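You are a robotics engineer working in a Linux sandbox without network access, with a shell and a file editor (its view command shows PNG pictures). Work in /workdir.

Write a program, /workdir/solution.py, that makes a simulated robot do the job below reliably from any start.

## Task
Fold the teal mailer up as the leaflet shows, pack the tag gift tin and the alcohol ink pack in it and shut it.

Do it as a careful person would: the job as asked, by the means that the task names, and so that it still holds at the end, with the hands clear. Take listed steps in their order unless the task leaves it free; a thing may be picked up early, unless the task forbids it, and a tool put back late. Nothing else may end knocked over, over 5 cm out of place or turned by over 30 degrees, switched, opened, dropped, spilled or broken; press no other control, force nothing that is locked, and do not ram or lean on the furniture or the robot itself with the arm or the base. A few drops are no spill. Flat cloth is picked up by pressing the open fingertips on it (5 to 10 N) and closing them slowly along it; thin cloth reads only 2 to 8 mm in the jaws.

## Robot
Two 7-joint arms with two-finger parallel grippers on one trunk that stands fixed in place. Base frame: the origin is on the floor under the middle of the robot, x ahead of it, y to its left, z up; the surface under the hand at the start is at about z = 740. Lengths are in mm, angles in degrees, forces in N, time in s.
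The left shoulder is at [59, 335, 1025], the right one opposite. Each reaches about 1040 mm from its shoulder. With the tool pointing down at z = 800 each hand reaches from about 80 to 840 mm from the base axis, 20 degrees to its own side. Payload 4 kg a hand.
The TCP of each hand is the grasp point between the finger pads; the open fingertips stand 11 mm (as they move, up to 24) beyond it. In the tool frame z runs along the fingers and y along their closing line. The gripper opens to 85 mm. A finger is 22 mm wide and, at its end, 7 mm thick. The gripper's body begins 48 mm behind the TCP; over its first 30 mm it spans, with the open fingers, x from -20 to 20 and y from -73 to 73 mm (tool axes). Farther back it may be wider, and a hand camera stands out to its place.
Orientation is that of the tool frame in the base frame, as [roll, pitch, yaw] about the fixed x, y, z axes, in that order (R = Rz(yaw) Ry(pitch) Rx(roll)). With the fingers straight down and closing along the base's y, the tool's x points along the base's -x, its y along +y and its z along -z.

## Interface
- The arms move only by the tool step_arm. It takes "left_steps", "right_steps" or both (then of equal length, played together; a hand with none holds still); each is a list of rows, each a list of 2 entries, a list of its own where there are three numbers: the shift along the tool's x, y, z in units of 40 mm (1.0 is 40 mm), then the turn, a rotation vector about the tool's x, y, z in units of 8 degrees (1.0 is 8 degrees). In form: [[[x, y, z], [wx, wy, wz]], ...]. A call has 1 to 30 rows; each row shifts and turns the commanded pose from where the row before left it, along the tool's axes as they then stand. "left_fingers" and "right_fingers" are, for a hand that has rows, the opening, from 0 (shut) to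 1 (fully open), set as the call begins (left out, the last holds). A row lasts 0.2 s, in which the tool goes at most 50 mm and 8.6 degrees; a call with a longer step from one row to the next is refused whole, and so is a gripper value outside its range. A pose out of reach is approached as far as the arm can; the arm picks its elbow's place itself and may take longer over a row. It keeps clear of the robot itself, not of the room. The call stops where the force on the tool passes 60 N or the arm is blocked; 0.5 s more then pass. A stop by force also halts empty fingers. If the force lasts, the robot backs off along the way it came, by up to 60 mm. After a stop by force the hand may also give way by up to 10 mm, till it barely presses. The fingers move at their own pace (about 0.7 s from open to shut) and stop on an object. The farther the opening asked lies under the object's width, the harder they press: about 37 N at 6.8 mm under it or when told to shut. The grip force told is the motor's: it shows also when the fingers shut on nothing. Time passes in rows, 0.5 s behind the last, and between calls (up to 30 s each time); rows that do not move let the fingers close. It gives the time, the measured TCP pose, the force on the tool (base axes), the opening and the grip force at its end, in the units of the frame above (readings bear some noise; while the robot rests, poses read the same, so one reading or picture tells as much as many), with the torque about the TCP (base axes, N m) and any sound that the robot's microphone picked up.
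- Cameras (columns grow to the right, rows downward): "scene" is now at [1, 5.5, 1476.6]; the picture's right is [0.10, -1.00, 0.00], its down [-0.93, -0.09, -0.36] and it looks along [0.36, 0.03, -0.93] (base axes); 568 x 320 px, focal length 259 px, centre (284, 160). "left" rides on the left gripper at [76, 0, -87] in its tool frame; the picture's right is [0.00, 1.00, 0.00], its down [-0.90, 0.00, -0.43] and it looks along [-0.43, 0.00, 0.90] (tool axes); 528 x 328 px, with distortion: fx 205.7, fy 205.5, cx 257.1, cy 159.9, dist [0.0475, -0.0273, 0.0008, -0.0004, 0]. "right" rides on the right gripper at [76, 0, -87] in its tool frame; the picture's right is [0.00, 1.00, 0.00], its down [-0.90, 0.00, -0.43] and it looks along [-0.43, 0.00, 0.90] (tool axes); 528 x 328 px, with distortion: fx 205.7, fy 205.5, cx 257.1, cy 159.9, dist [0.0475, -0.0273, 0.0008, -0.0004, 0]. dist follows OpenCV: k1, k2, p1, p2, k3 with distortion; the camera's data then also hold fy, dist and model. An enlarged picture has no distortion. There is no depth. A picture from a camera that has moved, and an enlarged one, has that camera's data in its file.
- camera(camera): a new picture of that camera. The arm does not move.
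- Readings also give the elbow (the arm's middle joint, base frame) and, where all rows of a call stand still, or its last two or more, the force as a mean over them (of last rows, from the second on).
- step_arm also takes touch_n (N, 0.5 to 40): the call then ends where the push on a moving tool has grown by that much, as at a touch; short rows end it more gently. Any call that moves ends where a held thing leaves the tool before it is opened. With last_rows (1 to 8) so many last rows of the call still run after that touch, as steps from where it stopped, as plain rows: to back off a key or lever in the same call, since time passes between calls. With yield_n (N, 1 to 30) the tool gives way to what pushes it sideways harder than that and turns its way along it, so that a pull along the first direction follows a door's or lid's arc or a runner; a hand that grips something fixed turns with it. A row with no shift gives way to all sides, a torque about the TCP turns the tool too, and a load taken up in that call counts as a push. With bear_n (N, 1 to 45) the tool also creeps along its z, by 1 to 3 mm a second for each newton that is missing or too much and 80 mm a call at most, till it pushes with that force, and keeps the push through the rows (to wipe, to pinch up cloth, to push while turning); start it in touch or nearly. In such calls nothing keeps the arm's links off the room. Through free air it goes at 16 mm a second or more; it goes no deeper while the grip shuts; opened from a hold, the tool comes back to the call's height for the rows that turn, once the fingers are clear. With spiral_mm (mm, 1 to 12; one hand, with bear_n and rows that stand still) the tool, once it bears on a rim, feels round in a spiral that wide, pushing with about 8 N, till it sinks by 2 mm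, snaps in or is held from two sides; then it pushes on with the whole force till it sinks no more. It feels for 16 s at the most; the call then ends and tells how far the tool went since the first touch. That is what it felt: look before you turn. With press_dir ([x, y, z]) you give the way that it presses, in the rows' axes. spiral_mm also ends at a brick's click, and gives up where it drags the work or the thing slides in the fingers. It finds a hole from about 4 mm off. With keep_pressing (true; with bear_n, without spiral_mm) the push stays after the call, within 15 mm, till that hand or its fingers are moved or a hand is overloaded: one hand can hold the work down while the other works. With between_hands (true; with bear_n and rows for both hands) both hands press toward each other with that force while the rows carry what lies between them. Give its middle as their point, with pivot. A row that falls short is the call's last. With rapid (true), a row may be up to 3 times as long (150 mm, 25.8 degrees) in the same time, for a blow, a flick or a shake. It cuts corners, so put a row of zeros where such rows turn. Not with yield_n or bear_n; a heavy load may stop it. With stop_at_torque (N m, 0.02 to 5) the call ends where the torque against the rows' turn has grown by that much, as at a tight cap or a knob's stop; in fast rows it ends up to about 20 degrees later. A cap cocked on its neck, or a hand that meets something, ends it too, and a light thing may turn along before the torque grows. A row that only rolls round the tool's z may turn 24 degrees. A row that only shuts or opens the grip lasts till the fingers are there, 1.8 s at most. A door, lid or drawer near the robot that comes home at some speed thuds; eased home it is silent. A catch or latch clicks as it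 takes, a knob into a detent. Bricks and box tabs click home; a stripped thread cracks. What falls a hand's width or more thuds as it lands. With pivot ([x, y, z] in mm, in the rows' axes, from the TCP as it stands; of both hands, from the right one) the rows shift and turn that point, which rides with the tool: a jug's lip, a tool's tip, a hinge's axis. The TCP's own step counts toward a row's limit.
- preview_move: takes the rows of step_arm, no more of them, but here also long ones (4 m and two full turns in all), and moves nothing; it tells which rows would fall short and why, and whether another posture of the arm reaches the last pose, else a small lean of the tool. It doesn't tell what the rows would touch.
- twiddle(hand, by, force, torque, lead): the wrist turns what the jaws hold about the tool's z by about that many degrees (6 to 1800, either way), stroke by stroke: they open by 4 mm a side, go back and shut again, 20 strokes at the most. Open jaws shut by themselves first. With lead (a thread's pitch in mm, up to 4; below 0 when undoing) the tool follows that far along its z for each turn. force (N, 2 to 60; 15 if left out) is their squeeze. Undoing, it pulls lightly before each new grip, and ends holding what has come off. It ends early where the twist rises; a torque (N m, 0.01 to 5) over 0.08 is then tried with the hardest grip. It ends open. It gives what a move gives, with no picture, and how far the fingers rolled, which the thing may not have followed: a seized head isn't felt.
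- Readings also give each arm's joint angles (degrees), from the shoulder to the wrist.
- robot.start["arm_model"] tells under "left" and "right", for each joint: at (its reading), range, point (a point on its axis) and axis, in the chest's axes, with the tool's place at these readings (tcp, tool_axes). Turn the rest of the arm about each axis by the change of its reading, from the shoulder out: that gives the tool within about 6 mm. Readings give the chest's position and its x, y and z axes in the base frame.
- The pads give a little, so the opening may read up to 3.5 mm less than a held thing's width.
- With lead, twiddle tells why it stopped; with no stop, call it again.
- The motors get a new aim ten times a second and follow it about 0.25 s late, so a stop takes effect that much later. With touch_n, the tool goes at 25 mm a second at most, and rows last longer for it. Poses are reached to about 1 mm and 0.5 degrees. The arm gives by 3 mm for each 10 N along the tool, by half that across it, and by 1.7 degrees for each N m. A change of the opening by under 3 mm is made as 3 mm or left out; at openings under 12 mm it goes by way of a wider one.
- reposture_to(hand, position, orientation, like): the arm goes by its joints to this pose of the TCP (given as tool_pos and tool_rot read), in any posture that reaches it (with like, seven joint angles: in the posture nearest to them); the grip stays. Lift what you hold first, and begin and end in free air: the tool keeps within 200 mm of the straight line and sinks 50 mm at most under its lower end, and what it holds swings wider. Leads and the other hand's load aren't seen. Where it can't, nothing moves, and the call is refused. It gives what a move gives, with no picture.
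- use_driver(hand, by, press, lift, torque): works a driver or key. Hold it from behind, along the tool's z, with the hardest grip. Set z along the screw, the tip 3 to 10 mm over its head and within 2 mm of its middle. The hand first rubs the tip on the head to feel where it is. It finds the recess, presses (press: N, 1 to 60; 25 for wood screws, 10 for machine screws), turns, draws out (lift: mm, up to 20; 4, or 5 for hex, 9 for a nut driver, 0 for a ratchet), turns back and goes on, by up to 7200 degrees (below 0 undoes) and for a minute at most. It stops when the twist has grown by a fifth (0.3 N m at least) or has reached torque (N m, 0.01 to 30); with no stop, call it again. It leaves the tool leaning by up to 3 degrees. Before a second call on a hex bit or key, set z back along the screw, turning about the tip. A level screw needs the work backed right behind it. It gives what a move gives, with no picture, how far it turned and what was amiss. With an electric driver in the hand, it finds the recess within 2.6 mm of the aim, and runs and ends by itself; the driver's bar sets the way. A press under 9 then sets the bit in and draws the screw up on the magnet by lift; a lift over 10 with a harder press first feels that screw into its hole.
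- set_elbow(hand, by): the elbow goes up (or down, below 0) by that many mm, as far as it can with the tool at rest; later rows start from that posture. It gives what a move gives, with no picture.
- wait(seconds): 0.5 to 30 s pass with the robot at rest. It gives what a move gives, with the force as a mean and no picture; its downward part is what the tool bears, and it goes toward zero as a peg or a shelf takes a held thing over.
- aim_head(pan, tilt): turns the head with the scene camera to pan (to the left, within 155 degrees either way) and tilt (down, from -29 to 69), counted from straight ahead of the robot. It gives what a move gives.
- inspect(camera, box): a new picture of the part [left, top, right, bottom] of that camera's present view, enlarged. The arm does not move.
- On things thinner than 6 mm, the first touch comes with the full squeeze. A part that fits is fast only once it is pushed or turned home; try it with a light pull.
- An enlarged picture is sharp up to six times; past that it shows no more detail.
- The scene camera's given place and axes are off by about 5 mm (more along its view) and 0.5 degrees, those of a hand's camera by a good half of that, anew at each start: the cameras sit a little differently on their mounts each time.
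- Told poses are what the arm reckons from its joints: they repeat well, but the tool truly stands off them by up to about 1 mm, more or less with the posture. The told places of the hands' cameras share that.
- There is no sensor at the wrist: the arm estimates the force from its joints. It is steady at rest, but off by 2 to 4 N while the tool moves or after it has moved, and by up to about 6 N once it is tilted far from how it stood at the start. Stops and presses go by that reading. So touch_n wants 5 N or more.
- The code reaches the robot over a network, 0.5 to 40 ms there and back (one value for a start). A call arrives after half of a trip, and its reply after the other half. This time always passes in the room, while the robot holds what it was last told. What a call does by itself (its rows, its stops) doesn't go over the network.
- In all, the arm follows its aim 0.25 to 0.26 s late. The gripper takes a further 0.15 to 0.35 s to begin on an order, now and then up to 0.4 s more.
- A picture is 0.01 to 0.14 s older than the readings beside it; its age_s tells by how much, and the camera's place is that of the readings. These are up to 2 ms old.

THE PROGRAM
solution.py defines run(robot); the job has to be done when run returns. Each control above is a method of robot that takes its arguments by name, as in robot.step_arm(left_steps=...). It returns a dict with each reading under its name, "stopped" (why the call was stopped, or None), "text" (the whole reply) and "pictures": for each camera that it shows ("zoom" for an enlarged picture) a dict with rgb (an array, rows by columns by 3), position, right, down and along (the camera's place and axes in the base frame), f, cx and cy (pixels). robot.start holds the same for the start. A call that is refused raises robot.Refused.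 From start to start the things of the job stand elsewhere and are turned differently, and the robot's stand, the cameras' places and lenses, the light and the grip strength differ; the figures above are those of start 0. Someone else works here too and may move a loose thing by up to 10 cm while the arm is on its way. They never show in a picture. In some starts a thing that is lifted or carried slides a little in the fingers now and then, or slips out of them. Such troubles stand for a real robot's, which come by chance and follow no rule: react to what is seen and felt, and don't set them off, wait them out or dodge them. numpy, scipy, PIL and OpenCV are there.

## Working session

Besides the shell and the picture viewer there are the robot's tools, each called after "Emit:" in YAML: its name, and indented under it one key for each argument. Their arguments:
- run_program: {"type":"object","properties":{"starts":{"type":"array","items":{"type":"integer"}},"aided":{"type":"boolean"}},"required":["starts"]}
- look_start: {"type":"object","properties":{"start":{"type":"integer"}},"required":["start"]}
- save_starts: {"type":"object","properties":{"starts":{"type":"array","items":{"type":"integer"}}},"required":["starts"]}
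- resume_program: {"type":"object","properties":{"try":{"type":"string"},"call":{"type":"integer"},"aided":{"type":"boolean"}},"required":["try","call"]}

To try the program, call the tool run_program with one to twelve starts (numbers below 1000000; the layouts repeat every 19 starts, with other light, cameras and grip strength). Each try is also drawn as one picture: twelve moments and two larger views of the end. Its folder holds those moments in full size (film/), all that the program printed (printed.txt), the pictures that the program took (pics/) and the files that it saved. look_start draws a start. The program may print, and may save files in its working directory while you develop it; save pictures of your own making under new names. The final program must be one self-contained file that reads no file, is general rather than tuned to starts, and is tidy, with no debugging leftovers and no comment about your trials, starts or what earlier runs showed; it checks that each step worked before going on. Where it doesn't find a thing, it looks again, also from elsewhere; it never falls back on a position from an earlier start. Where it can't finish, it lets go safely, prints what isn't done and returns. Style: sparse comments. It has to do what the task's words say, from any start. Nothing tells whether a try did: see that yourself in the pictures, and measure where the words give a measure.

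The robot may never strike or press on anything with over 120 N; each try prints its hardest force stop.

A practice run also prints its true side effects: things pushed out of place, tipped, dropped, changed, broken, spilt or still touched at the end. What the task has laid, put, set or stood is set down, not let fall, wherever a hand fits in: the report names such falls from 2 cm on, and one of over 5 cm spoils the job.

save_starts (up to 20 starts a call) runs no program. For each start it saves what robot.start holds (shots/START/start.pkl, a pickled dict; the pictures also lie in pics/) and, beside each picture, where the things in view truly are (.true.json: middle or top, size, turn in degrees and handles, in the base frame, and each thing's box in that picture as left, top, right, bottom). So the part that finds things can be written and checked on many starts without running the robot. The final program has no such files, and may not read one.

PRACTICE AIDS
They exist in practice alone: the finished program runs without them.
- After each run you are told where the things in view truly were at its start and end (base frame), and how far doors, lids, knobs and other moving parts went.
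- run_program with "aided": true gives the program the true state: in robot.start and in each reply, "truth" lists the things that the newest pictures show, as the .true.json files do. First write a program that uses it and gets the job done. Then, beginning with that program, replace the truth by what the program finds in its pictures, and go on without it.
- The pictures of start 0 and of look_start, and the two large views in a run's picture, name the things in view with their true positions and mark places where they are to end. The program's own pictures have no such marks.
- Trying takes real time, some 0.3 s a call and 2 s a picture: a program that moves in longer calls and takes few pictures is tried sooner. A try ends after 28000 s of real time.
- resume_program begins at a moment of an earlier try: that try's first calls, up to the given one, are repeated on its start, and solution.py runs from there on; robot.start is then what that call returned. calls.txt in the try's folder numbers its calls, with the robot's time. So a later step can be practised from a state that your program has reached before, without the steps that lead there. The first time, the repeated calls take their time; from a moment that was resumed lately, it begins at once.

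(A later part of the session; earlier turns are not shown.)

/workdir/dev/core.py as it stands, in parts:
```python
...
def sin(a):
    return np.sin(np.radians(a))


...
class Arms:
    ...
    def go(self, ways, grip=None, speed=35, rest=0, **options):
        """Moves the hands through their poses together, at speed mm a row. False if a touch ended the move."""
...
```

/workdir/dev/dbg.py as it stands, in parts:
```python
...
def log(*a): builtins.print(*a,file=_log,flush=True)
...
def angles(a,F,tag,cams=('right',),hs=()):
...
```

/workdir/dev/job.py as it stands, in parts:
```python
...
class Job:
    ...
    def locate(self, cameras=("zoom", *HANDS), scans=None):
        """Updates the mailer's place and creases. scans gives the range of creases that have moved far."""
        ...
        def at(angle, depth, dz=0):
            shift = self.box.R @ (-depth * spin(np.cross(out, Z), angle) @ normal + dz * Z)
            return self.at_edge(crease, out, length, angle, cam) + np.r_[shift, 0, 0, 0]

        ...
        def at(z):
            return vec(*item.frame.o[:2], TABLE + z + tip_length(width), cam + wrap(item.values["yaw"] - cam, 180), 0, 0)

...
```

```bash
cd /workdir; dev/lg - 
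```

```text
#### 072_start10
== finding the blank t=0.0
 V1 t=8 q0.97 (389 23 -79.9) err -1 1 0.1
 mounts [3.3 1.9 -4.9 -0.5 -0.2 0.2] [-1.9 1.7 -0.8 0.2 -0.1 0.3] [2.2 2.1 -3.4 0.1 0.3 0.1]
 table 252.0 700.0 [-604. 720.] places [420. 0.] [388. 0. 740.] [470. 0. 740.]
== clearing the table t=8.5
 V2 t=12 q0.94 (390 23 -79.9) err -0 1 0.1
 room for alcohol ink pack 47.69051
 room for tag gift tin 0.0
 item tag gift tin [384.5 327.7] 140 err [-1.5 0.7] 0
 grip 56.8 24.1
 spot [384. 340. 740.] 0.0 -39.74942062114701
 grip 56.8 24.4
down 1 t=23.4 | l e[0.4 -0.1 0.5] F[0.6 0.3 -0.4] w56.8 j18,16
down -2 t=24.5 | l e[-0. 0.4 1.7] F[0.7 -0.1 4.8] w56.8 j18,16
== turning the blank t=31.4
 V3 t=33 q0.95 (389 23 -79.9) err -1 1 0.1
 J left [17 33 0 100 0 47 63] el [282 267 1377]
 J right [9 46 -29 81 24 60 57] el [357 -290 1320]
 V4 t=36 q0.78 (391 21 -79.5) err 1 -1 0.5
touch t=38.4 | l e[0.4 0.2 1.4] F[-0.1 0.2 3.8] w0.0 j34,62 | r e[0.5 -0.2 1.8] F[0.2 -1.1 4.] w0.0 j49,55
shoved t=42.4 | l e[1.5 -2. 2.9] F[0.9 -3.2 5.7] w0.0 j40,64 | r e[-1.4 -2.3 3.1] F[-1.9 -4.7 7.4] w0.0 j43,45
 J left [24 46 -2 94 2 40 64] el [341 213 1316]
 J right [11 49 -23 94 25 43 45] el [372 -277 1302]
 V5 t=48 q0.95 (384 3 -90.4) err 0 1 0.6
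== the back wall t=47.7
 V6 t=54 q0.94 (383 3 -90.5) err -1 1 0.5
hold t=59.4 | l e[1.2 0. 8.8] F[-2.1 -2.3 18.1] w0.0 j20,141
 V7 t=62 q0.91 (385 1 -90.3) err 1 0 0.7
 pry back dz -0.2 up 0.1 lag 5.1 depth 2.9
 >> pried t=71.2 BW=31 LID=14 RLW=5.0 M[0.4 -1.5 1.] y-91 t0 | r e[2.3 3.3 2.2] F[1.8 6.5 1.6]
 V8 t=72 q0.88 (386 1 -90.3) err 2 -0 0.7 BW=7/6 RBE=5/0 ROW=5/0
 V9 t=77 q0.89 (386 -1 -90.6) err 2 -2 0.4 BW=28/24 LID=4/8
 J right [-22 54 -57 90 24 45 147] el [371 -465 1275]
 TEXT t=80.2 right hand out of reach, approached as far as the arm can: row 1
 set_elbow t=78.1 2.1 s [0.5 -0.4 -0.1 -0.4 -0.1 0.2]
 J right [-9 44 -29 90 -11 44 175] el [345 -380 1331]
 V10 t=86 q0.91 (383 3 -90.9) err -1 1 0.1
 V11 t=88 q0.94 (383 3 -90.9) err -1 1 0.1 BW=24/25 RBE=1/0 ROW=1/0
hold t=92.0 | l e[1.6 0.9 6.7] F[-0. 0.1 19.5] w0.0 j12,149
 >> over t=100.3 BW=146 LBE=-20 LID=1.3 RBE=-20 RLW=1.4 M[1.5 1. 1.] y-91 t0 | r e[0. 5.2 8.2] F[3.6 4.9 16.3]
 V12 t=120 q0.97 (383 4 -90.8) err -1 2 0.2 BW=89 LBE=-20/-20 RBE=-20/-20
== moving the blank t=119.7
 V13 t=122 q0.97 (383 4 -90.8) err -1 2 0.2
 J left [-3 24 -47 129 29 38 116] el [228 347 1410]
 J right [5 22 -39 129 23 36 118] el [214 -324 1417]
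 V14 t=125 q0.87 (383 5 -90.6) err -1 3 0.4
touch t=127.7 | l e[0.3 0.7 1.4] F[0.7 -0.9 6.8] w0.0 j19,96 | r e[-0.8 0.5 1.6] F[0.8 1.4 6.4] w0.0 j17,102
shoved t=130.9 | l e[-0.2 -2. 3.] F[-0.3 -4.8 8.9] w0.0 j33,111 | r e[-1.1 -2.1 3.2] F[1.5 -6.5 11.7] w0.0 j30,117
 J left [4 43 -34 117 44 33 111] el [345 314 1334]
 J right [9 41 -27 117 36 30 117] el [332 -292 1344]
 V15 t=135 q0.94 (467 2 -90.0) err -1 1 -0.0 BW=83
== the front wall t=134.6
 V16 t=138 q0.93 (467 2 -90.0) err -1 1 -0.0
hold t=143.2 | l e[1.8 5.1 11.1] F[-2.2 3.2 19.5] w0.0 j19,146
 V17 t=146 q0.90 (468 2 -90.0) err -0 2 0.0
 pry front dz -0.3 up 0.1 lag 5.9 depth 8.1
 >> pried t=154.8 BW=79 FW=36 M[1.8 2.1 1.] y-90 t0 | r e[0.3 -7.1 0.1] F[1.4 -11.4 3.1]
 V18 t=156 q0.92 (469 1 -89.4) err -1 1 0.6 FW=15/12 LFE=4/0 ROW=4/0
 >> over t=162.1 FW=145 LFE=-19 RFE=-19 M[1. 1. 1.] y-90 t0 | r e[-0.4 -4.2 7.5] F[4.5 -10.4 14.]
 J right [46 11 60 110 150 -64 27] el [125 -275 1437]
 reposture 10.7 s
 J right [-5 14 -18 98 5 68 166] el [157 -345 1434]
 V19 t=190 q0.91 (466 3 -89.4) err -0 1 0.6 FW=88 LFE=-15/-17 RFE=-16/-17
== the right ears t=190.4
 V20 t=197 q0.90 (466 3 -89.4) err 0 1 0.6 BW=79/79 ROW=0
hold t=200.8 | l e[1.4 1.7 6.2] F[-0.2 -1.5 13.5] w0.0 j25,64
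 pinch right back ear 2.6
 J right [-22 52 -31 114 -56 20 133] el [365 -460 1284]
 TEXT t=209.9 right hand out of reach, approached as far as the arm can: row 1
 set_elbow t=208.1 1.8 s [-0. -0.1 1.2 -0. -0.1 -0.1]
 J right [-3 47 -4 114 -78 38 149] el [366 -354 1312]
 >> over t=218.1 BW=89 FW=88 LID=-7 RBE=144 M[1.2 -2.2 1.] y-90 t0 | r e[3. -1.3 2.6] F[3.8 -1.1 4.4]
 J right [75 61 37 85 -172 -53 69] el [162 25 1227]
 J right [97 87 139 128 -80 93 35] el [25 89 1042]
 reposture 8.7 s
 J right [8 12 -16 104 4 65 65] el [143 -325 1437]
 pinch right front ear 2.6
 >> over t=250.9 FW=89 RBE=83 RFE=148 M[0.2 0.8 2.] y-89 t0 | r e[2.6 0.8 0.1] F[5.4 0. 1.9]
 J right [5 51 -54 102 52 54 158] el [384 -312 1292]
== the left ears t=261.6
 V21 t=268 q0.88 (467 4 -89.2) err 0 1 -0.2 BW=86/89 LID=5/-1 RFE=88/86 RBE=86/83
hold t=271.6 | r e[0.6 1.5 5.7] F[1. -1.5 13.7] w0.0 j26,64
 J left [-27 35 -40 92 2 62 88] el [268 446 1372]
 TEXT t=274.1 left hand out of reach, approached as far as the arm can: row 1
 set_elbow t=272.7 1.4 s [0. -1.3 -0.1 -0.1 0.1 -0.1]
 J left [-18 31 -24 93 -9 63 98] el [263 401 1387]
 ELBOW t=275.2 left [361.9 478. 1277.1]
 pinch left back ear 2.6
 J left [-19 60 -30 88 -18 50 117] el [402 451 1238]
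 TEXT t=280.8 left hand out of reach, approached as far as the arm can: row 1
 set_elbow t=279.1 1.7 s [0.4 -0.7 -0.2 -0.1 0.2 0.1]
 J left [-6 56 -7 88 -41 57 134] el [404 369 1264]
 >> over t=290.8 LBE=144 LID=-4.7 RFE=86 M[1.1 -0.1 2.] y-89 t0 | l e[1.4 -1.2 1.] F[1.7 -1. 0.9]
 J left [76 62 40 85 -175 -53 71] el [158 -29 1221]
 J left [97 87 140 128 -79 94 35] el [27 -90 1040]
 reposture 8.0 s
 J left [6 11 -18 105 4 64 64] el [139 328 1438]
 pinch left front ear 3.3
 >> over t=323.1 LBE=83 LFE=148 LID=-0.9 M[1.1 -0.1 1.] y-89 t0 | l e[0.1 0.3 0.3] F[-0.2 2.4 -0.5]
 J left [4 51 -54 103 52 54 156] el [384 317 1294]
== the right side t=333.8
 V22 t=345 q0.88 (466 4 -89.3) err -1 1 -0.3 LFE=88/85 LBE=86/83
hold t=350.0 | l e[-0.6 3. 11.7] F[-4.5 -1. 21.2] w0.0 j41,111
 V23 t=352 q0.82 (464 1 -89.2) err -3 -2 -0.2
 pry right inner dz -0.2 up 0.3 lag 6.1 depth 6.9
 >> pried t=361.9 LFE=85 RIW=44 RWT=13 M[-2.2 2.5 1.] y-90 t0 | r e[1.4 1. 0.5] F[3.5 0.9 1.7]
 V24 t=363 q0.77 (465 2 -89.6) err -2 -1 0.4 RIW=15/17
 >> 180 t=368.5 RIW=154 RWT=26 M[-1.2 2.1 1.] y-90 t0 | r e[-1. 0.1 5.8] F[0.8 -1.2 11.4]
 V25 t=376 q0.83 (467 5 -89.6) err -0 2 0.4 ROW=-4/0 RWT=57/12 RIW=51/91
 V26 t=378 q0.57 (465 0 -89.4) err -2 -3 0.6 ROW=1/0 RWT=55/12 RIW=49/91
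 V27 t=378 q0.67 (464 1 -89.4) err -3 -2 0.6
 TEXT t=379.9 stopped in row 3 (right hand): the force on the tool passed its limit at 74 N (the readings are from after the stop); the commanded pose is now the measured one
STUCK stopped in row 3 (right hand): the force on the tool passed its limit at 74 N (the readings are from after the stop); the commanded pose is now the measured one
Not done: the right side, the left side (stopped in row 3 (right hand): the force on the tool passed its limit at 74 N (the readings are from after the stop); the commanded pose is now the measured one).
#### 072_start13
== finding the blank t=0.0
 ELBOW t=4.8 left [215. 479.9 1386.1]
 V1 t=10 q0.97 (522 115 -57.5) err -1 1 0.5
 mounts [-0.2 -1.1 13.7 -0. 0.4 -0.4] [-2.5 -1. 7.6 -0.2 -0. -0.2] [5. 0.9 -2.5 0.3 -0.1 -0.1]
 table 304.0 776.0 [-556. 720.] places [494. 0.] [420. 0. 740.] [470. 0. 740.]
== clearing the table t=10.1
 V2 t=13 q0.96 (522 115 -57.6) err -1 1 0.4
 room for alcohol ink pack 41.501747
 room for tag gift tin 27.465937
== turning the blank t=13.2
 V3 t=16 q0.97 (522 115 -57.6) err -1 1 0.4
 J left [-39 27 -70 98 27 74 121] el [200 456 1401]
 TEXT t=22.0 left hand out of reach, approached as far as the arm can: row 1
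 set_elbow t=19.2 2.8 s [0.4 -0.6 -0.5 0. -0. 0.1]
 J left [2 13 -8 99 2 68 147] el [155 332 1435]
 V4 t=36 q0.95 (489 50 -53.5) err -2 1 0.5
 J left [9 33 -1 100 0 47 44] el [288 300 1377]
 J right [26 75 -22 12 22 94 96] el [425 -155 1139]
 V5 t=40 q0.90 (492 50 -53.3) err 1 1 0.7
touch t=42.3 | l e[-0.1 -0.3 1.8] F[-0.1 -1.2 7.6] w0.0 j34,43 | r e[0.2 -0.1 1.7] F[-0.3 -1.1 3.9] w0.0 j82,94
shoved t=47.9 | l e[1.2 3.2 3.1] F[0.5 3.2 6.4] w0.0 j44,58 | r e[0.4 0.8 3.2] F[1.8 3.5 4.7] w0.0 j44,55
 J left [17 50 -10 87 11 44 58] el [367 241 1299]
 J right [16 50 -13 88 15 44 55] el [370 -250 1298]
 V6 t=53 q0.95 (418 -9 -88.2) err -1 2 -0.2
== the back wall t=53.1
 V7 t=60 q0.96 (418 -10 -88.2) err -1 1 -0.2
hold t=64.6 | l e[1.3 0.2 8.8] F[-2.3 -2.4 17.7] w0.0 j25,131
 V8 t=68 q0.91 (420 -10 -88.2) err 1 1 -0.2
 pry back dz 0.0 up -0.1 lag 4.1 depth 3.9
 >> pried t=76.3 BW=30 LID=14 RLW=6 M[1.4 -1.4 1.] y-88 t0 | r e[2.6 3. 1.7] F[1.2 6.1 3.6]
 V9 t=77 q0.92 (420 -10 -88.3) err 1 1 -0.3 BW=6/6
 V10 t=82 q0.90 (420 -10 -88.6) err 2 1 0.4 BW=26/25 LID=7/8
 V11 t=88 q0.96 (418 -9 -88.7) err -0 1 0.3 RBE=4/0
 V12 t=90 q0.97 (418 -9 -88.6) err -0 1 0.4 LID=2/1
hold t=93.8 | l e[1.3 1. 7.3] F[-0.2 -1.6 20.9] w0.0 j15,149
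 >> over t=102.1 BW=145 LBE=-18 LID=1.3 RBE=-18 RLW=1.4 M[0.9 0.1 1.] y-89 t0 | r e[-0.8 4.1 8.9] F[1.4 4.7 16.1]
 V13 t=122 q0.95 (417 -8 -88.7) err -1 2 0.3 BW=89 LBE=-15/-15 RBE=-16/-15
== moving the blank t=121.7
 V14 t=124 q0.96 (417 -8 -88.7) err -1 2 0.3
 J left [2 26 -40 124 26 39 118] el [239 331 1406]
 J right [0 24 -38 125 24 38 127] el [230 -336 1410]
 V15 t=126 q0.96 (417 -9 -88.6) err -1 1 0.4
touch t=129.6 | l e[-0.1 0.6 1.8] F[-0.5 0.7 8.1] w0.0 j22,104 | r e[-0.5 0.3 1.7] F[-0.4 -0.7 5.4] w0.0 j20,113
shoved t=132.3 | l e[1.1 -2. 2.9] F[0.4 -6.6 10.] w0.0 j31,115 | r e[-0. -1.5 3.1] F[1.2 -7. 8.8] w0.0 j29,120
 J left [7 42 -30 117 40 31 115] el [338 303 1340]
 J right [10 41 -25 118 34 29 120] el [329 -289 1346]
 V16 t=137 q0.98 (468 1 -89.7) err 0 2 0.3 BW=83
== the front wall t=136.6
 V17 t=139 q0.95 (467 0 -89.8) err -1 1 0.2
hold t=144.1 | l e[2.5 4.9 10.5] F[-0.7 2.3 20.2] w0.0 j18,153
 V18 t=147 q0.94 (468 1 -89.9) err -1 3 0.1
 pry front dz -0.3 up 0.1 lag 6.5 depth 7.5
 >> pried t=155.5 BW=79 LBE=-15 RBE=-15 M[2.6 1.7 1.] y-89 t0 | r e[-0.6 0.5 1.] F[-0.2 -2. -0.2]
 V19 t=156 q0.94 (469 1 -89.4) err -1 3 -0.4
 pry front dz -0.4 up 0.0 lag 6.2 depth 7.8
 >> pried t=165.1 FW=36 M[2.8 1.6 1.] y-89 t0 | r e[-0.1 -8.5 -0.] F[2.4 -13.9 4.6]
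 V20 t=166 q0.97 (470 0 -89.0) err -1 2 0.0 FW=13/13
 >> over t=172.6 FW=145 LFE=-19 RFE=-19 M[2.2 0.7 1.] y-89 t0 | r e[-0.2 -3.1 7.5] F[3.6 -10.5 16.5]
 J right [40 10 53 109 151 -63 26] el [123 -287 1439]
 reposture 10.6 s
 J right [-2 13 -14 99 4 68 167] el [155 -339 1435]
 V21 t=200 q0.96 (466 3 -88.8) err -1 1 0.2 FW=87 BW=79 LFE=-17/-18 RFE=-16/-18
== the right ears t=200.2
 V22 t=206 q0.92 (467 3 -88.7) err -0 1 0.3
hold t=209.9 | l e[-0.8 2. 4.9] F[-0.8 0.4 13.2] w0.0 j24,66
 pinch right back ear 2.8
 J right [-21 52 -30 113 -56 21 133] el [366 -454 1286]
 TEXT t=218.5 right hand out of reach, approached as far as the arm can: row 1
 set_elbow t=217.2 1.3 s [-0.4 0.5 0.7 0.1 -0.2 -0.1]
 J right [-12 49 -17 113 -69 30 144] el [367 -403 1303]
 >> over t=227.1 BW=89 FW=88 LID=-7 RBE=144 M[0.8 0.2 2.] y-89 t0 | r e[1. -0.5 1.6] F[2. -5.5 0.6]
 J right [75 61 37 85 -172 -52 70] el [162 25 1227]
 J right [97 86 138 128 -80 92 36] el [22 89 1047]
 reposture 8.1 s
 J right [6 12 -18 104 4 65 66] el [146 -327 1437]
 pinch right front ear 2.8
 >> over t=260.7 RBE=84 RFE=148 M[0.8 1.2 2.] y-89 t0 | r e[1. 1.2 0.1] F[1.8 1. 1.2]
 J right [4 51 -54 102 52 54 158] el [385 -313 1291]
== the left ears t=271.7
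 V23 t=279 q0.91 (467 4 -88.4) err -0 2 0.6 BW=86/88 RFE=88/85 RBE=85/84
hold t=282.5 | r e[0. 2.9 6.5] F[1.7 -0.7 13.5] w0.0 j26,65
 J left [-27 34 -38 93 0 62 90] el [265 440 1375]
 TEXT t=285.1 left hand out of reach, approached as far as the arm can: row 1
 set_elbow t=283.6 1.5 s [-0.1 0.1 -1.1 -0.2 0.1 -0.]
 J left [-14 30 -17 94 -13 63 102] el [260 385 1391]
 pinch left back ear 3.2
 J left [-21 55 -29 103 -33 34 121] el [377 459 1270]
 TEXT t=292.8 left hand out of reach, approached as far as the arm can: row 1
 set_elbow t=291.4 1.4 s [-0.1 0.2 -1. -0.3 0.5 0.]
 J left [-13 52 -16 103 -48 40 133] el [380 410 1287]
 J left [-23 51 -32 119 -75 15 148] el [358 463 1290]
 TEXT t=295.8 left hand out of reach, approached as far as the arm can: row 1
 set_elbow t=294.3 1.5 s [-0.3 0.6 -0.7 -0.3 0.4 0.]
 J left [-8 46 -9 119 -86 32 154] el [360 375 1316]
 >> over t=304.2 LBE=144 LID=-3.3 RFE=85 M[0.8 -0. 2.] y-88 t0 | l e[0.7 -2.1 -0.1] F[2.5 -3.8 -1.3]
 J left [75 62 39 85 -175 -54 71] el [160 -29 1221]
 J left [96 88 140 128 -79 95 34] el [31 -90 1032]
 reposture 7.9 s
 J left [6 11 -17 105 3 64 64] el [136 327 1439]
 pinch left front ear 3.2
 >> over t=336.6 LBE=83 LFE=148 LID=-1.2 M[0.8 -0. 2.] y-88 t0 | l e[0.5 0.5 0.3] F[2.8 1.7 -0.5]
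 J left [4 51 -54 103 52 54 155] el [383 316 1294]
== the right side t=347.4
 V24 t=357 q0.91 (466 4 -88.2) err -1 1 -0.2 LFE=88/85 LBE=88/83
hold t=362.6 | l e[0. 3.2 10.7] F[-5.2 -0.8 22.4] w0.0 j41,110
 V25 t=364 q0.81 (463 3 -88.3) err -4 0 -0.3
 pry right inner dz -0.2 up 0.1 lag 9.7 depth 3.3
 >> pried t=374.5 LFE=85 RIW=38 RWT=15 M[0.4 3.9 1.] y-89 t0 | r e[3.9 1.8 2.4] F[4.9 -0.7 4.6]
 V26 t=375 q0.78 (463 4 -88.6) err -4 1 0.4 RIW=12/13
 >> 180 t=381.1 RIW=154 RWT=26 M[1. 4. 1.] y-89 t0 | r e[-0.6 1.3 6.3] F[1. -3.6 14.8]
 V27 t=389 q0.83 (467 4 -88.1) err -0 1 0.9 RWT=55/12 RIW=50/91
 V28 t=390 q0.76 (463 3 -88.5) err -4 -0 0.5
 TEXT t=391.3 stopped in row 3 (right hand): the force on the tool passed its limit at 80 N (the readings are from after the stop); the commanded pose is now the measured one
STUCK stopped in row 3 (right hand): the force on the tool passed its limit at 80 N (the readings are from after the stop); the commanded pose is now the measured one
Not done: the right side, the left side (stopped in row 3 (right hand): the force on the tool passed its limit at 80 N (the readings are from after the stop); the commanded pose is now the measured one).
```

```bash
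cd /workdir; python3 - <<'E'
import sys; sys.path.insert(0,'dev'); from ed import ed
ed('job','''        for attempt in range(9):
            self.go(hand, at(top, -14), 0, speed=12 if attempt else 35)
            if self.angle''','''        above = at(0, -14, 10 + length * sin(top))
        self.go(hand, above, 0)
        for _ in range(9):
            if self.angle''','''            angles(self.arms, self.box, 'pried', [hand], [hand])  #D
''','''            angles(self.arms, self.box, 'pried', [hand], [hand])  #D
            self.go(hand, [at(top, -14), above], speed=14)
''')
ed('dbg',"'truth','stops so far')): log(","'truth','stops so far')) and 'as far as the arm can: row 1' not in l: log(")
E
dev/mk 072_start10 "right side"
```

```text
072_start10 t 333.8 call [['211', '333.8', 's', 'step_arm']]
```

Emit:
resume_program:
  try: "072_start10"
  call: 211
  aided: true

```text
start 10: the program ran to its end; ended at 391 s after 37 calls; force stops 0; side effects: order mailer is still touched; picture: runs/073_start10/film.png
truly, at the start (base frame, mm): teal mailer middle [390.0, 22.0, 741.0], turned -80.0 degrees; tag gift tin middle [386.0, 327.0, 748.0], turned -40.0 degrees; teal mailer inside top [393.0, 23.0, 743.0], turned -80.0 degrees; alcohol ink pack middle [401.0, -374.0, 754.0], turned -28.0 degrees; teal mailer left back ear middle [458.0, 151.0, 741.0], turned to 0.0 degrees (shut 90.0, open 0.0); teal mailer left lid wing middle [549.0, 159.0, 741.0], turned to 0.0 degrees (shut 90.0, open 0.0); teal mailer left inner wall middle [355.0, 222.0, 741.0], turned to 0.0 degrees (shut 90.0, open 0.0); teal mailer left wall top middle [361.0, 186.0, 741.0], turned to 0.0 degrees (shut 90.0, open 0.0); teal mailer left outer wall middle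 [368.0, 148.0, 741.0], turned to -0.0 degrees (shut 90.0, open 0.0); teal mailer right inner wall middle [424.0, -178.0, 741.0], turned to 0.0 degrees (shut 90.0, open 0.0); teal mailer right wall top middle [418.0, -141.0, 741.0], turned to 0.0 degrees (shut 90.0, open 0.0); teal mailer right back ear middle [498.0, -76.0, 741.0], turned to 0.0 degrees (shut 90.0, open 0.0); teal mailer back wall middle [479.0, 38.0, 741.0], turned to -0.0 degrees (shut 90.0, open 0.0); teal mailer lid middle [567.0, 53.0, 741.0], turned to -0.0 degrees (shut 90.0, open 0.0); teal mailer right outer wall middle [411.0, -104.0, 741.0], turned to -0.0 degrees (shut 90.0, open 0.0); teal mailer right lid wing middle [586.0, -53.0, 741.0], turned to 0.0 degrees (shut 90.0, open 0.0)
truly, at the end (base frame, mm): teal mailer middle [467.0, 3.0, 741.0], turned -89.0 degrees; tag gift tin middle [387.0, 340.0, 748.0], turned 0.0 degrees; teal mailer inside top [471.0, 3.0, 743.0], turned -89.0 degrees; alcohol ink pack middle [401.0, -374.0, 754.0], turned -28.0 degrees; teal mailer front wall middle [410.0, 2.0, 776.0], turned to 88.4 degrees (shut 90.0, open 0.0); teal mailer right inner wall middle [470.0, -146.0, 795.0], turned to 90.9 degrees (shut 90.0, open 0.0); teal mailer back wall middle [525.0, 4.0, 776.0], turned to 87.5 degrees (shut 90.0, open 0.0); teal mailer right wall top middle [470.0, -160.0, 764.0], turned to 11.6 degrees (shut 90.0, open 0.0); teal mailer left front ear middle [433.0, 94.0, 775.0], turned to 85.5 degrees (shut 90.0, open 0.0); teal mailer left back ear middle [499.0, 96.0, 776.0], turned to 83.1 degrees (shut 90.0, open 0.0); teal mailer right outer wall middle [470.0, -124.0, 752.0], turned to 17.3 degrees (shut 90.0, open 0.0); teal mailer right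 front ear middle [437.0, -90.0, 775.0], turned to 85.3 degrees (shut 90.0, open 0.0); teal mailer left outer wall middle [465.0, 131.0, 742.0], turned to 0.4 degrees (shut 90.0, open 0.0); teal mailer right back ear middle [502.0, -90.0, 776.0], turned to 83.3 degrees (shut 90.0, open 0.0); teal mailer right lid wing middle [532.0, -104.0, 865.0], turned to 1.1 degrees (shut 90.0, open 0.0); teal mailer lid middle [530.0, 4.0, 865.0], turned to -0.9 degrees (shut 90.0, open 0.0)
truly, parts that move: teal mailer left back ear turns from 90 (shut) to 0 (open) degrees: 0 at the start, -40.2 to 144.2 on the way, 83.1 at the end; teal mailer left lid wing turns from 90 (shut) to 0 (open) degrees: 0 at the start, 0 to 0 on the way, -0 at the end; teal mailer left inner wall turns from 90 (shut) to 0 (open) degrees: 0 at the start, 0 to 1.4 on the way, 0.3 at the end; teal mailer left wall top turns from 90 (shut) to 0 (open) degrees: 0 at the start, -0.6 to 1 on the way, -0.3 at the end; teal mailer left outer wall turns from 90 (shut) to 0 (open) degrees: -0 at the start, -3.2 to 0.5 on the way, 0.4 at the end; teal mailer right inner wall turns from 90 (shut) to 0 (open) degrees: 0 at the start, 0 to 154.3 on the way, 90.9 at the end; teal mailer right wall top turns from 90 (shut) to 0 (open) degrees: 0 at the start, -0.4 to 25.6 on the way, 11.6 at the end; teal mailer right back ear turns from 90 (shut) to 0 (open) degrees: 0 at the start, -40.2 to 144.3 on the way, 83.3 at the end
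Not done: the right side, the left side, packing the alcohol ink pack, packing the tag gift tin, the wings, shutting the lid (the mailer is not seen where and how it should be).
```

```bash
cd /workdir; dev/lg - 
```

```text
#### 073_start10
== the right side t=334.6
 V1 t=346 q0.90 (466 4 -88.7) err -1 1 0.3 FW=85/88 BW=87/89 LFE=88/86 LBE=86/83 RFE=88/85 RBE=85/83
hold t=350.8 | l e[-0.9 3.5 11.6] F[-4.3 -1.7 20.6] w0.0 j41,110
 V2 t=352 q0.70 (464 0 -88.4) err -3 -3 0.6
 pry right inner dz -0.1 up 0.0 lag 6.1 depth 6.9
 >> pried t=362.8 BW=89 FW=88 LBE=83 LFE=86 RBE=83 RFE=85 RIW=42 RWT=12 M[-2.6 3. 1.] y-89 t0 | r e[4.6 1.8 3.5] F[6.1 0.5 7.]
 V3 t=364 q0.69 (464 1 -88.6) err -3 -2 0.4 RIW=15/16
 >> 180 t=369.8 RIW=154 RWT=26 M[-2. 3.2 1.] y-89 t0 | r e[-1.1 0.7 5.8] F[2.1 -2.9 10.4]
 V4 t=378 q0.84 (467 4 -88.5) err 0 1 0.5 RWT=56/12 RIW=49/91
 V5 t=379 q0.77 (465 -0 -88.9) err -2 -3 0.1
 pry right wall dz -0.1 up 0.0 lag 2.5 depth 8.5
 >> pried t=388.9 RIW=92 ROW=47 RWT=14 M[-3.4 2.3 1.] y-89 t0 | r e[3.8 0.8 2.4] F[6.3 -0.1 4.3]
 V6 t=390 q0.60 (465 -1 -88.7) err -2 -4 0.3 ROW=20/17
 V7 t=390 q0.56 (466 1 -89.0) err -1 -2 0.0
STUCK the mailer is not seen where and how it should be
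Not done: the right side, the left side, packing the alcohol ink pack, packing the tag gift tin, the wings, shutting the lid (the mailer is not seen where and how it should be).
```

```bash
cd /workdir; python3 dev/vv.py 073 2 3 5 6
```

```text
(no output)
```

View /workdir/view/a.png

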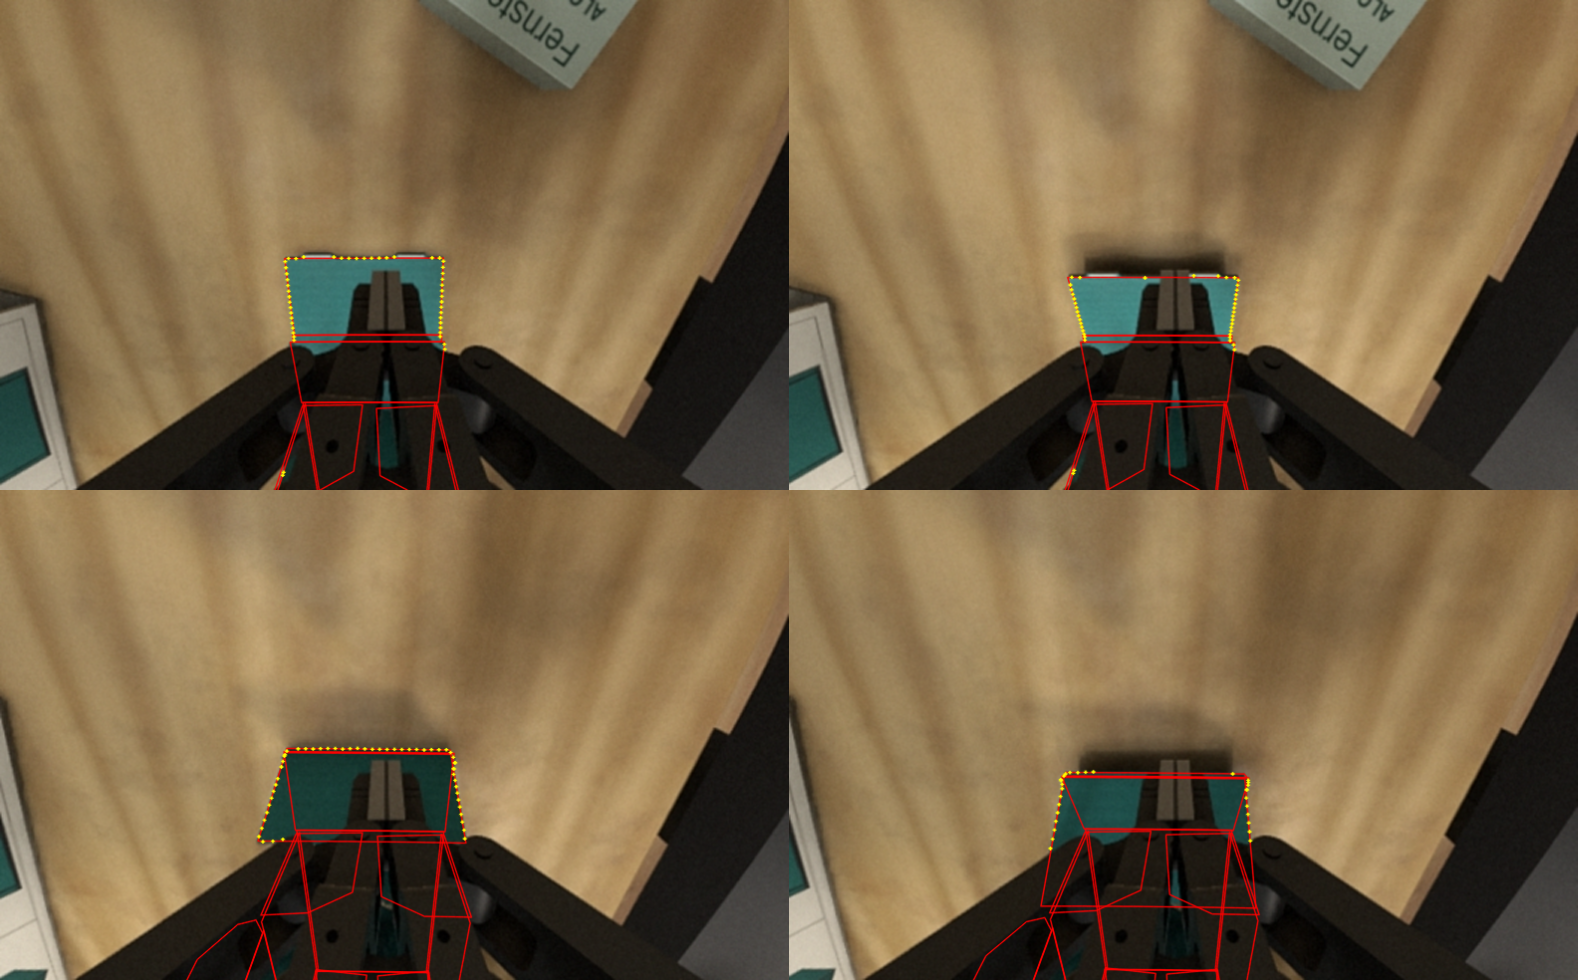

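```bash
cd /workdir; python3 - <<'E'
import sys; sys.path.insert(0,'dev'); from ed import ed
ed('job','''self.locate([hand], {name: (low, high)})''','''self.locate(("zoom", hand), {name: (low, high)})''')
E
dev/mk 072_start10 "right side"
```

```text
072_start10 t 333.8 call [['211', '333.8', 's', 'step_arm']]
```

Emit:
resume_program:
  try: "072_start10"
  call: 211
  aided: true

```text
start 10: the program ran to its end; ended at 695 s after 230 calls; force stops 0; side effects: none; picture: runs/074_start10/film.png
truly, at the start (base frame, mm): teal mailer middle [390.0, 22.0, 741.0], turned -80.0 degrees; tag gift tin middle [386.0, 327.0, 748.0], turned -40.0 degrees; teal mailer inside top [393.0, 23.0, 743.0], turned -80.0 degrees; alcohol ink pack middle [401.0, -374.0, 754.0], turned -28.0 degrees; teal mailer left back ear middle [458.0, 151.0, 741.0], turned to 0.0 degrees (shut 90.0, open 0.0); teal mailer left lid wing middle [549.0, 159.0, 741.0], turned to 0.0 degrees (shut 90.0, open 0.0); teal mailer left inner wall middle [355.0, 222.0, 741.0], turned to 0.0 degrees (shut 90.0, open 0.0); teal mailer left wall top middle [361.0, 186.0, 741.0], turned to 0.0 degrees (shut 90.0, open 0.0); teal mailer left outer wall middle [368.0, 148.0, 741.0], turned to -0.0 degrees (shut 90.0, open 0.0); teal mailer right inner wall middle [424.0, -178.0, 741.0], turned to 0.0 degrees (shut 90.0, open 0.0); teal mailer right wall top middle [418.0, -141.0, 741.0], turned to 0.0 degrees (shut 90.0, open 0.0); teal mailer right back ear middle [498.0, -76.0, 741.0], turned to 0.0 degrees (shut 90.0, open 0.0); teal mailer back wall middle [479.0, 38.0, 741.0], turned to -0.0 degrees (shut 90.0, open 0.0); teal mailer lid middle [567.0, 53.0, 741.0],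 turned to -0.0 degrees (shut 90.0, open 0.0); teal mailer right outer wall middle [411.0, -104.0, 741.0], turned to -0.0 degrees (shut 90.0, open 0.0); teal mailer right lid wing middle [586.0, -53.0, 741.0], turned to 0.0 degrees (shut 90.0, open 0.0)
truly, at the end (base frame, mm): teal mailer left wall top middle [476.0, 102.0, 811.0], turned to 84.6 degrees (shut 90.0, open 0.0); teal mailer right wall top middle [476.0, -79.0, 811.0], turned to 85.2 degrees (shut 90.0, open 0.0); teal mailer left outer wall middle [476.0, 105.0, 776.0], turned to 89.6 degrees (shut 90.0, open 0.0); teal mailer left front ear middle [445.0, 102.0, 775.0], turned to 89.5 degrees (shut 90.0, open 0.0); teal mailer left lid wing middle [478.0, 94.0, 783.0], turned to 88.7 degrees (shut 90.0, open 0.0); teal mailer left inner wall middle [476.0, 98.0, 777.0], turned to 95.2 degrees (shut 90.0, open 0.0); teal mailer right outer wall middle [476.0, -82.0, 776.0], turned to 89.6 degrees (shut 90.0, open 0.0); teal mailer right front ear middle [445.0, -79.0, 775.0], turned to 89.5 degrees (shut 90.0, open 0.0); teal mailer right lid wing middle [478.0, -71.0, 783.0], turned to 88.6 degrees (shut 90.0, open 0.0); teal mailer right inner wall middle [476.0, -75.0, 777.0], turned to 94.7 degrees (shut 90.0, open 0.0); teal mailer lid middle [477.0, 11.0, 809.0], turned to 91.5 degrees (shut 90.0, open 0.0); teal mailer tuck flap middle [423.0, 11.0, 776.0], turned to 88.1 degrees (shut 90.0, open 0.0); teal mailer front wall middle [420.0, 11.0, 776.0], turned to 90.0 degrees (shut 90.0, open 0.0); teal mailer back wall middle [533.0, 11.0, 776.0], turned to 90.4 degrees (shut 90.0, open 0.0)
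truly, parts that move: teal mailer left back ear turns from 90 (shut) to 0 (open) degrees: 0 at the start, 0 to 90.1 on the way, 89.5 at the end; teal mailer left lid wing turns from 90 (shut) to 0 (open) degrees: 0 at the start, -0.3 to 96.5 on the way, 88.7 at the end; teal mailer left inner wall turns from 90 (shut) to 0 (open) degrees: 0 at the start, 0 to 154.3 on the way, 95.2 at the end; teal mailer left wall top turns from 90 (shut) to 0 (open) degrees: 0 at the start, -0.4 to 88.9 on the way, 84.6 at the end; teal mailer left outer wall turns from 90 (shut) to 0 (open) degrees: -0 at the start, -0.1 to 90.5 on the way, 89.6 at the end; teal mailer right inner wall turns from 90 (shut) to 0 (open) degrees: 0 at the start, 0 to 154.3 on the way, 94.7 at the end; teal mailer right wall top turns from 90 (shut) to 0 (open) degrees: 0 at the start, -0.4 to 88.5 on the way, 85.2 at the end; teal mailer right back ear turns from 90 (shut) to 0 (open) degrees: 0 at the start, 0 to 90 on the way, 89.5 at the end
```

```bash
cd /workdir; dev/lg - 
```

```text
#### 074_start10
== the right side t=334.6
 V1 t=346 q0.90 (466 4 -88.6) err -1 1 0.4 FW=85/88 BW=86/89 LFE=88/86 LBE=86/83 RFE=88/85 RBE=85/83
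hold t=350.9 | l e[0.2 3.3 11.3] F[-4.1 -1.8 20.8] w0.0 j41,111
 V2 t=353 q0.86 (466 4 -88.8) err -1 1 0.2 LID=3/-1
 pry right inner dz -0.2 up 0.1 lag 10.1 depth 2.9
 >> pried t=363.0 BW=89 FW=88 LBE=83 LFE=86 RBE=83 RFE=85 RIW=45 RWT=11 M[1.5 0.5 1.] y-89 t0 | r e[4.3 1.4 1.7] F[5.8 0.7 5.6]
 V3 t=364 q0.86 (466 5 -89.2) err -1 2 -0.2 RIW=15/18
 >> 180 t=370.2 RIW=154 RWT=26 M[1.7 0.9 1.] y-89 t0 | r e[-0.8 0.7 5.8] F[1. -3.2 13.3]
 V4 t=379 q0.87 (467 4 -88.5) err 0 2 0.5 RWT=56/12 RIW=49/91
 V5 t=381 q0.83 (468 4 -88.5) err 1 2 0.5 ROW=-6/0 RWT=59/12 RIW=52/91
 pry right wall dz -0.1 up 0.3 lag 6.8 depth 4.2
 >> pried t=391.8 RIW=92 ROW=50 RWT=13 M[2.1 -0.9 1.] y-89 t0 | r e[3.3 1.4 1.4] F[5.6 -1.4 3.7]
 V6 t=393 q0.85 (467 4 -88.5) err -1 2 0.5 ROW=17/19 RWT=55/12 RIW=49/91
 V7 t=403 q0.76 (468 4 -88.5) err 0 2 0.5 ROW=43/48
 >> press t=409.2 BW=85 RBE=90 RFE=90 RIW=99 ROW=90 RWT=18 M[1.6 -0.1 1.] y-89 t0 | r e[0.4 1.9 6.8] F[2.7 -1. 10.9]
 J left [-17 53 -61 108 32 24 128] el [376 437 1282]
 set_elbow t=411.2 2.7 s [0.9 0.1 0.3 -0.1 0.1 -0.1]
 J left [-6 42 -39 109 -19 22 174] el [338 366 1338]
 NEAR t=417.1 hands 5 mm at row 4/7
 >> 94 t=419.0 RIW=125 RWT=49 M[4.7 0.8 1.] y-89 t0 | l e[-2.3 1.4 -1.] F[-4.5 2.7 -2.5] | r e[0.5 3.1 6.] F[3. 0.4 10.5]
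 NEAR t=419.0 hands 3 mm at row 2/4
 TEXT t=420.4 heard: click, click
-13 t=420.4 | l e[-0. 1.5 0.3] F[-0.6 2.8 -0.3] w0.0 j2,166 | r e[-0.8 3.1 7.5] F[2. -0.1 13.1] w0.0 j41,-121
 NEAR t=420.4 hands 10 mm at row 0/7
 V8 t=438 q0.90 (467 -0 -89.2) err -1 2 -0.2 RBE=90/90 ROW=89/90 RWT=90/88 RIW=90/92
== the left side t=438.4
 V9 t=451 q0.82 (468 -0 -89.2) err 0 2 -0.2
hold t=456.6 | r e[-0.1 3.5 13.1] F[3.6 -2.3 20.] w0.0 j38,121
 V10 t=458 q0.89 (469 0 -89.1) err 1 2 -0.1
 pry left inner dz -0.5 up 0.1 lag 5.9 depth 7.1
 >> pried t=468.8 BW=88 LIW=44 LWT=10 RIW=92 RWT=88 M[2.2 -0.6 1.] y-89 t0 | l e[-3.9 0.7 3.2] F[-7.5 -0.6 6.7]
 V11 t=470 q0.90 (469 -1 -88.9) err 1 1 0.1 LIW=17/17
 >> 180 t=476.0 LIW=154 LWT=26 M[2.3 -0.6 1.] y-89 t0 | l e[0.8 0.5 5.6] F[-0.2 0.4 11.7]
 V12 t=484 q0.78 (469 -1 -88.6) err 1 2 0.4 LOW=-5/0 LWT=56/12 LIW=55/91
 V13 t=485 q0.91 (469 -1 -88.6) err 1 2 0.4
 pry left wall dz -0.5 up -0.1 lag 3.5 depth 7.5
 >> pried t=495.3 LIW=92 LOW=48 LWT=14 M[1.9 -0.6 1.] y-89 t0 | l e[-3.2 1.3 2.1] F[-4.9 0.5 4.3]
 V14 t=497 q0.91 (468 -1 -88.4) err 0 2 0.6 LOW=15/18 LWT=52/12
 V15 t=506 q0.80 (469 -1 -88.6) err 1 2 0.4 LOW=41/46
 >> press t=512.1 LBE=89 LFE=89 LIW=98 LOW=88 LWT=16 M[1.8 -0.7 1.] y-89 t0 | l e[0.8 0.8 6.7] F[-0.5 -0.7 11.7]
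 NEAR t=516.8 hands 5 mm at row 4/7
 >> 94 t=518.7 LIW=126 LOW=90 LWT=46 M[-6.1 1.5 1.] y-88 t0 | l e[-0. 2.1 6.] F[-1.1 0.2 9.7] | r e[3.1 1. 0.4] F[6.2 -2.7 -3.5]
 NEAR t=518.7 hands 3 mm at row 2/4
-13 t=520.0 | l e[0.8 2.2 8.] F[-1.6 -0.7 13.9] w0.0 j41,-119 | r e[1. 0.1 2.] F[2.3 -2.3 -1.9] w0.0 j6,148
 NEAR t=520.0 hands 4 mm at row 2/4
-17 t=522.1 | l e[1. 2.2 11.8] F[-2.4 -2.4 20.9] w0.0 j40,-119 | r e[0.8 0.5 1.5] F[3.5 -3.1 -1.3] w0.0 j7,148
 NEAR t=522.1 hands 4 mm at row 0/4
-21 t=523.4 | l e[1.3 2.2 15.7] F[-3.5 -4.4 28.7] w0.0 j40,-119 | r e[0.8 0.6 1.4] F[3.8 -2.5 -1.9] w0.0 j7,148
 NEAR t=523.4 hands 5 mm at row 2/4
-25 t=524.8 | l e[1.6 2.2 19.6] F[-3.6 -6.2 36.8] w0.0 j40,-119 | r e[0.8 0.6 1.5] F[4.3 -2. -1.9] w0.0 j7,148
 NEAR t=524.8 hands 3 mm at row 4/7
 >> 96 t=526.7 LIW=109 LWT=69 M[-6.1 2.5 1.] y-88 t0 | l e[0.9 2. 4.1] F[0.9 3. 5.6] | r e[1.3 0.8 1.6] F[2.2 -2.8 -1.5]
 NEAR t=526.7 hands 2 mm at row 2/4
-13 t=528.0 | l e[0.5 1.9 8.1] F[-1.2 0. 13.4] w0.0 j41,-119 | r e[1.5 0.7 1.] F[3. -2. -1.1] w0.0 j6,148
 NEAR t=528.0 hands 2 mm at row 2/4
-17 t=529.4 | l e[0.8 1.9 11.8] F[-1.7 -2.2 20.6] w0.0 j40,-119 | r e[1.5 0.6 1.1] F[2.9 -2. -1.1] w0.0 j6,148
 NEAR t=529.4 hands 3 mm at row 0/4
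-21 t=530.7 | l e[1.1 1.8 15.7] F[-2.7 -2.2 27.6] w0.0 j40,-119 | r e[1.5 0.5 1.2] F[2.8 -2. -1.1] w0.0 j6,148
 NEAR t=530.7 hands 3 mm at row 0/4
-25 t=532.0 | l e[1.4 1.8 19.7] F[-3. -4.6 36.7] w0.0 j40,-119 | r e[1.5 0.4 1.3] F[3.1 -2. -0.8] w0.0 j6,148
 NEAR t=532.0 hands 2 mm at row 4/7
 >> 98 t=534.0 LIW=110 M[-7.1 2.5 1.] y-87 t0 | l e[0.4 1.7 4.4] F[1.4 2.4 5.4] | r e[1.1 0. 1.5] F[2.4 -2.7 -0.7]
 NEAR t=534.0 hands 1 mm at row 2/4
-13 t=535.3 | l e[0.4 1.6 7.5] F[0.1 0.5 11.5] w0.0 j40,-118 | r e[1.4 0.3 1.] F[4. -3. -1.3] w0.0 j6,148
 NEAR t=535.3 hands 1 mm at row 2/4
 TEXT t=536.6 heard: click, click
-17 t=536.6 | l e[0.6 1.6 10.7] F[-0.8 -1.5 19.] w0.0 j40,-118 | r e[1.4 0.4 1.4] F[4.1 -2.9 -1.2] w0.0 j6,148
 NEAR t=536.6 hands 8 mm at row 0/7
 V16 t=554 q0.89 (469 9 -86.9) err -0 1 0.1 LBE=90/90 LOW=89/90 LWT=90/88 LIW=90/91
== packing the alcohol ink pack t=553.9
 item alcohol ink pack [403. -373.1] 150 err [2. 0.9] -2
 grip 54.8 19.5
 grip 54.8 19.2
down 4 t=569.9 | r e[0.8 1.6 1.7] F[-0.4 0.8 -0.1] w54.8 j52,116
down 1 t=571.0 | r e[0.6 2. 3.6] F[0.9 0.2 3.9] w54.8 j52,116
 V17 t=581 q0.89 (470 9 -87.1) err 1 1 -0.1
== packing the tag gift tin t=580.7
 item tag gift tin [386.2 340.6] 180 err [-0.8 0.6] -0
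 grip 56.8 23.9
 grip 56.8 24.5
down 32 t=601.8 | l e[-1. 0.9 3.1] F[1.9 0.5 0.9] w56.8 j41,42
 V18 t=608 q0.90 (470 9 -87.1) err 1 1 -0.1
== the wings t=608.2
 pinch left wing 2.6
 pinch right wing 3.3
 pinch left wing 3.3
 pinch right wing 2.6
 >> 34 t=624.6 BW=91 LIW=92 LLW=94 LWT=87 LID=32 RLW=91 M[-2.7 3.1 2.] y-89 t0 | l e[-1.7 0.6 2.4] F[2.2 1. 0.9] | r e[-0.1 2.4 3.2] F[-0.8 2.2 4.7]
 J left [76 28 42 124 0 14 -47] el [114 136 1394]
 J right [64 26 25 122 29 14 -70] el [148 -166 1402]
 >> 89 t=647.5 LLW=89 LID=85 RIW=94 RLW=88 TF=5.0 M[-1.8 1.1 1.] y-88 t0 | l e[-1.8 1. 2.4] F[0.8 0.6 1.2] | r e[0.1 2.1 8.7] F[1.3 -1.6 14.4]
 >> 52 t=651.0 FW=91 LIW=94 LID=87 TF=43 M[-1.7 3.1 1.] y-88 t0 | l e[-1.6 -1.3 3.2] F[0.9 -4.8 3.3] | r e[0. 2.7 8.6] F[1.1 -0.6 13.9]
== shutting the lid t=657.4
 V19 t=657 q0.69 (472 12 -88.2) FW=85/91 BW=91/91 LID=74/75 TF=20/22 LLW=88/88 LWT=90/86 LIW=90/94 RLW=88/88
 >> in t=665.1 LWT=85 LID=37 RWT=86 TF=104 M[0.7 2.5 1.] y-90 t0 | l e[-2.3 0.7 1.6] F[-0.3 -2.5 0.] | r e[1.5 4. 2.] F[1.8 2.6 -0.4]
 >> 74 t=670.9 LID=68 TF=109 | l e[-2. 2.1 10.8] F[-2.6 -3.2 15.9] | r e[-0.2 1.7 4.2] F[1.3 0.7 4.6]
 >> 97 t=676.4 LID=92 TF=88 | l e[-1.5 0.5 2.7] F[1.2 0.1 -0.9] | r e[-0.4 0.6 4.1] F[0.3 -3.7 5.1]
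 V20 t=695 q0.90 (476 13 -89.9) LID=87/92 TF=88/88 RWT=90/85 RIW=90/95
== end t=695.0
```

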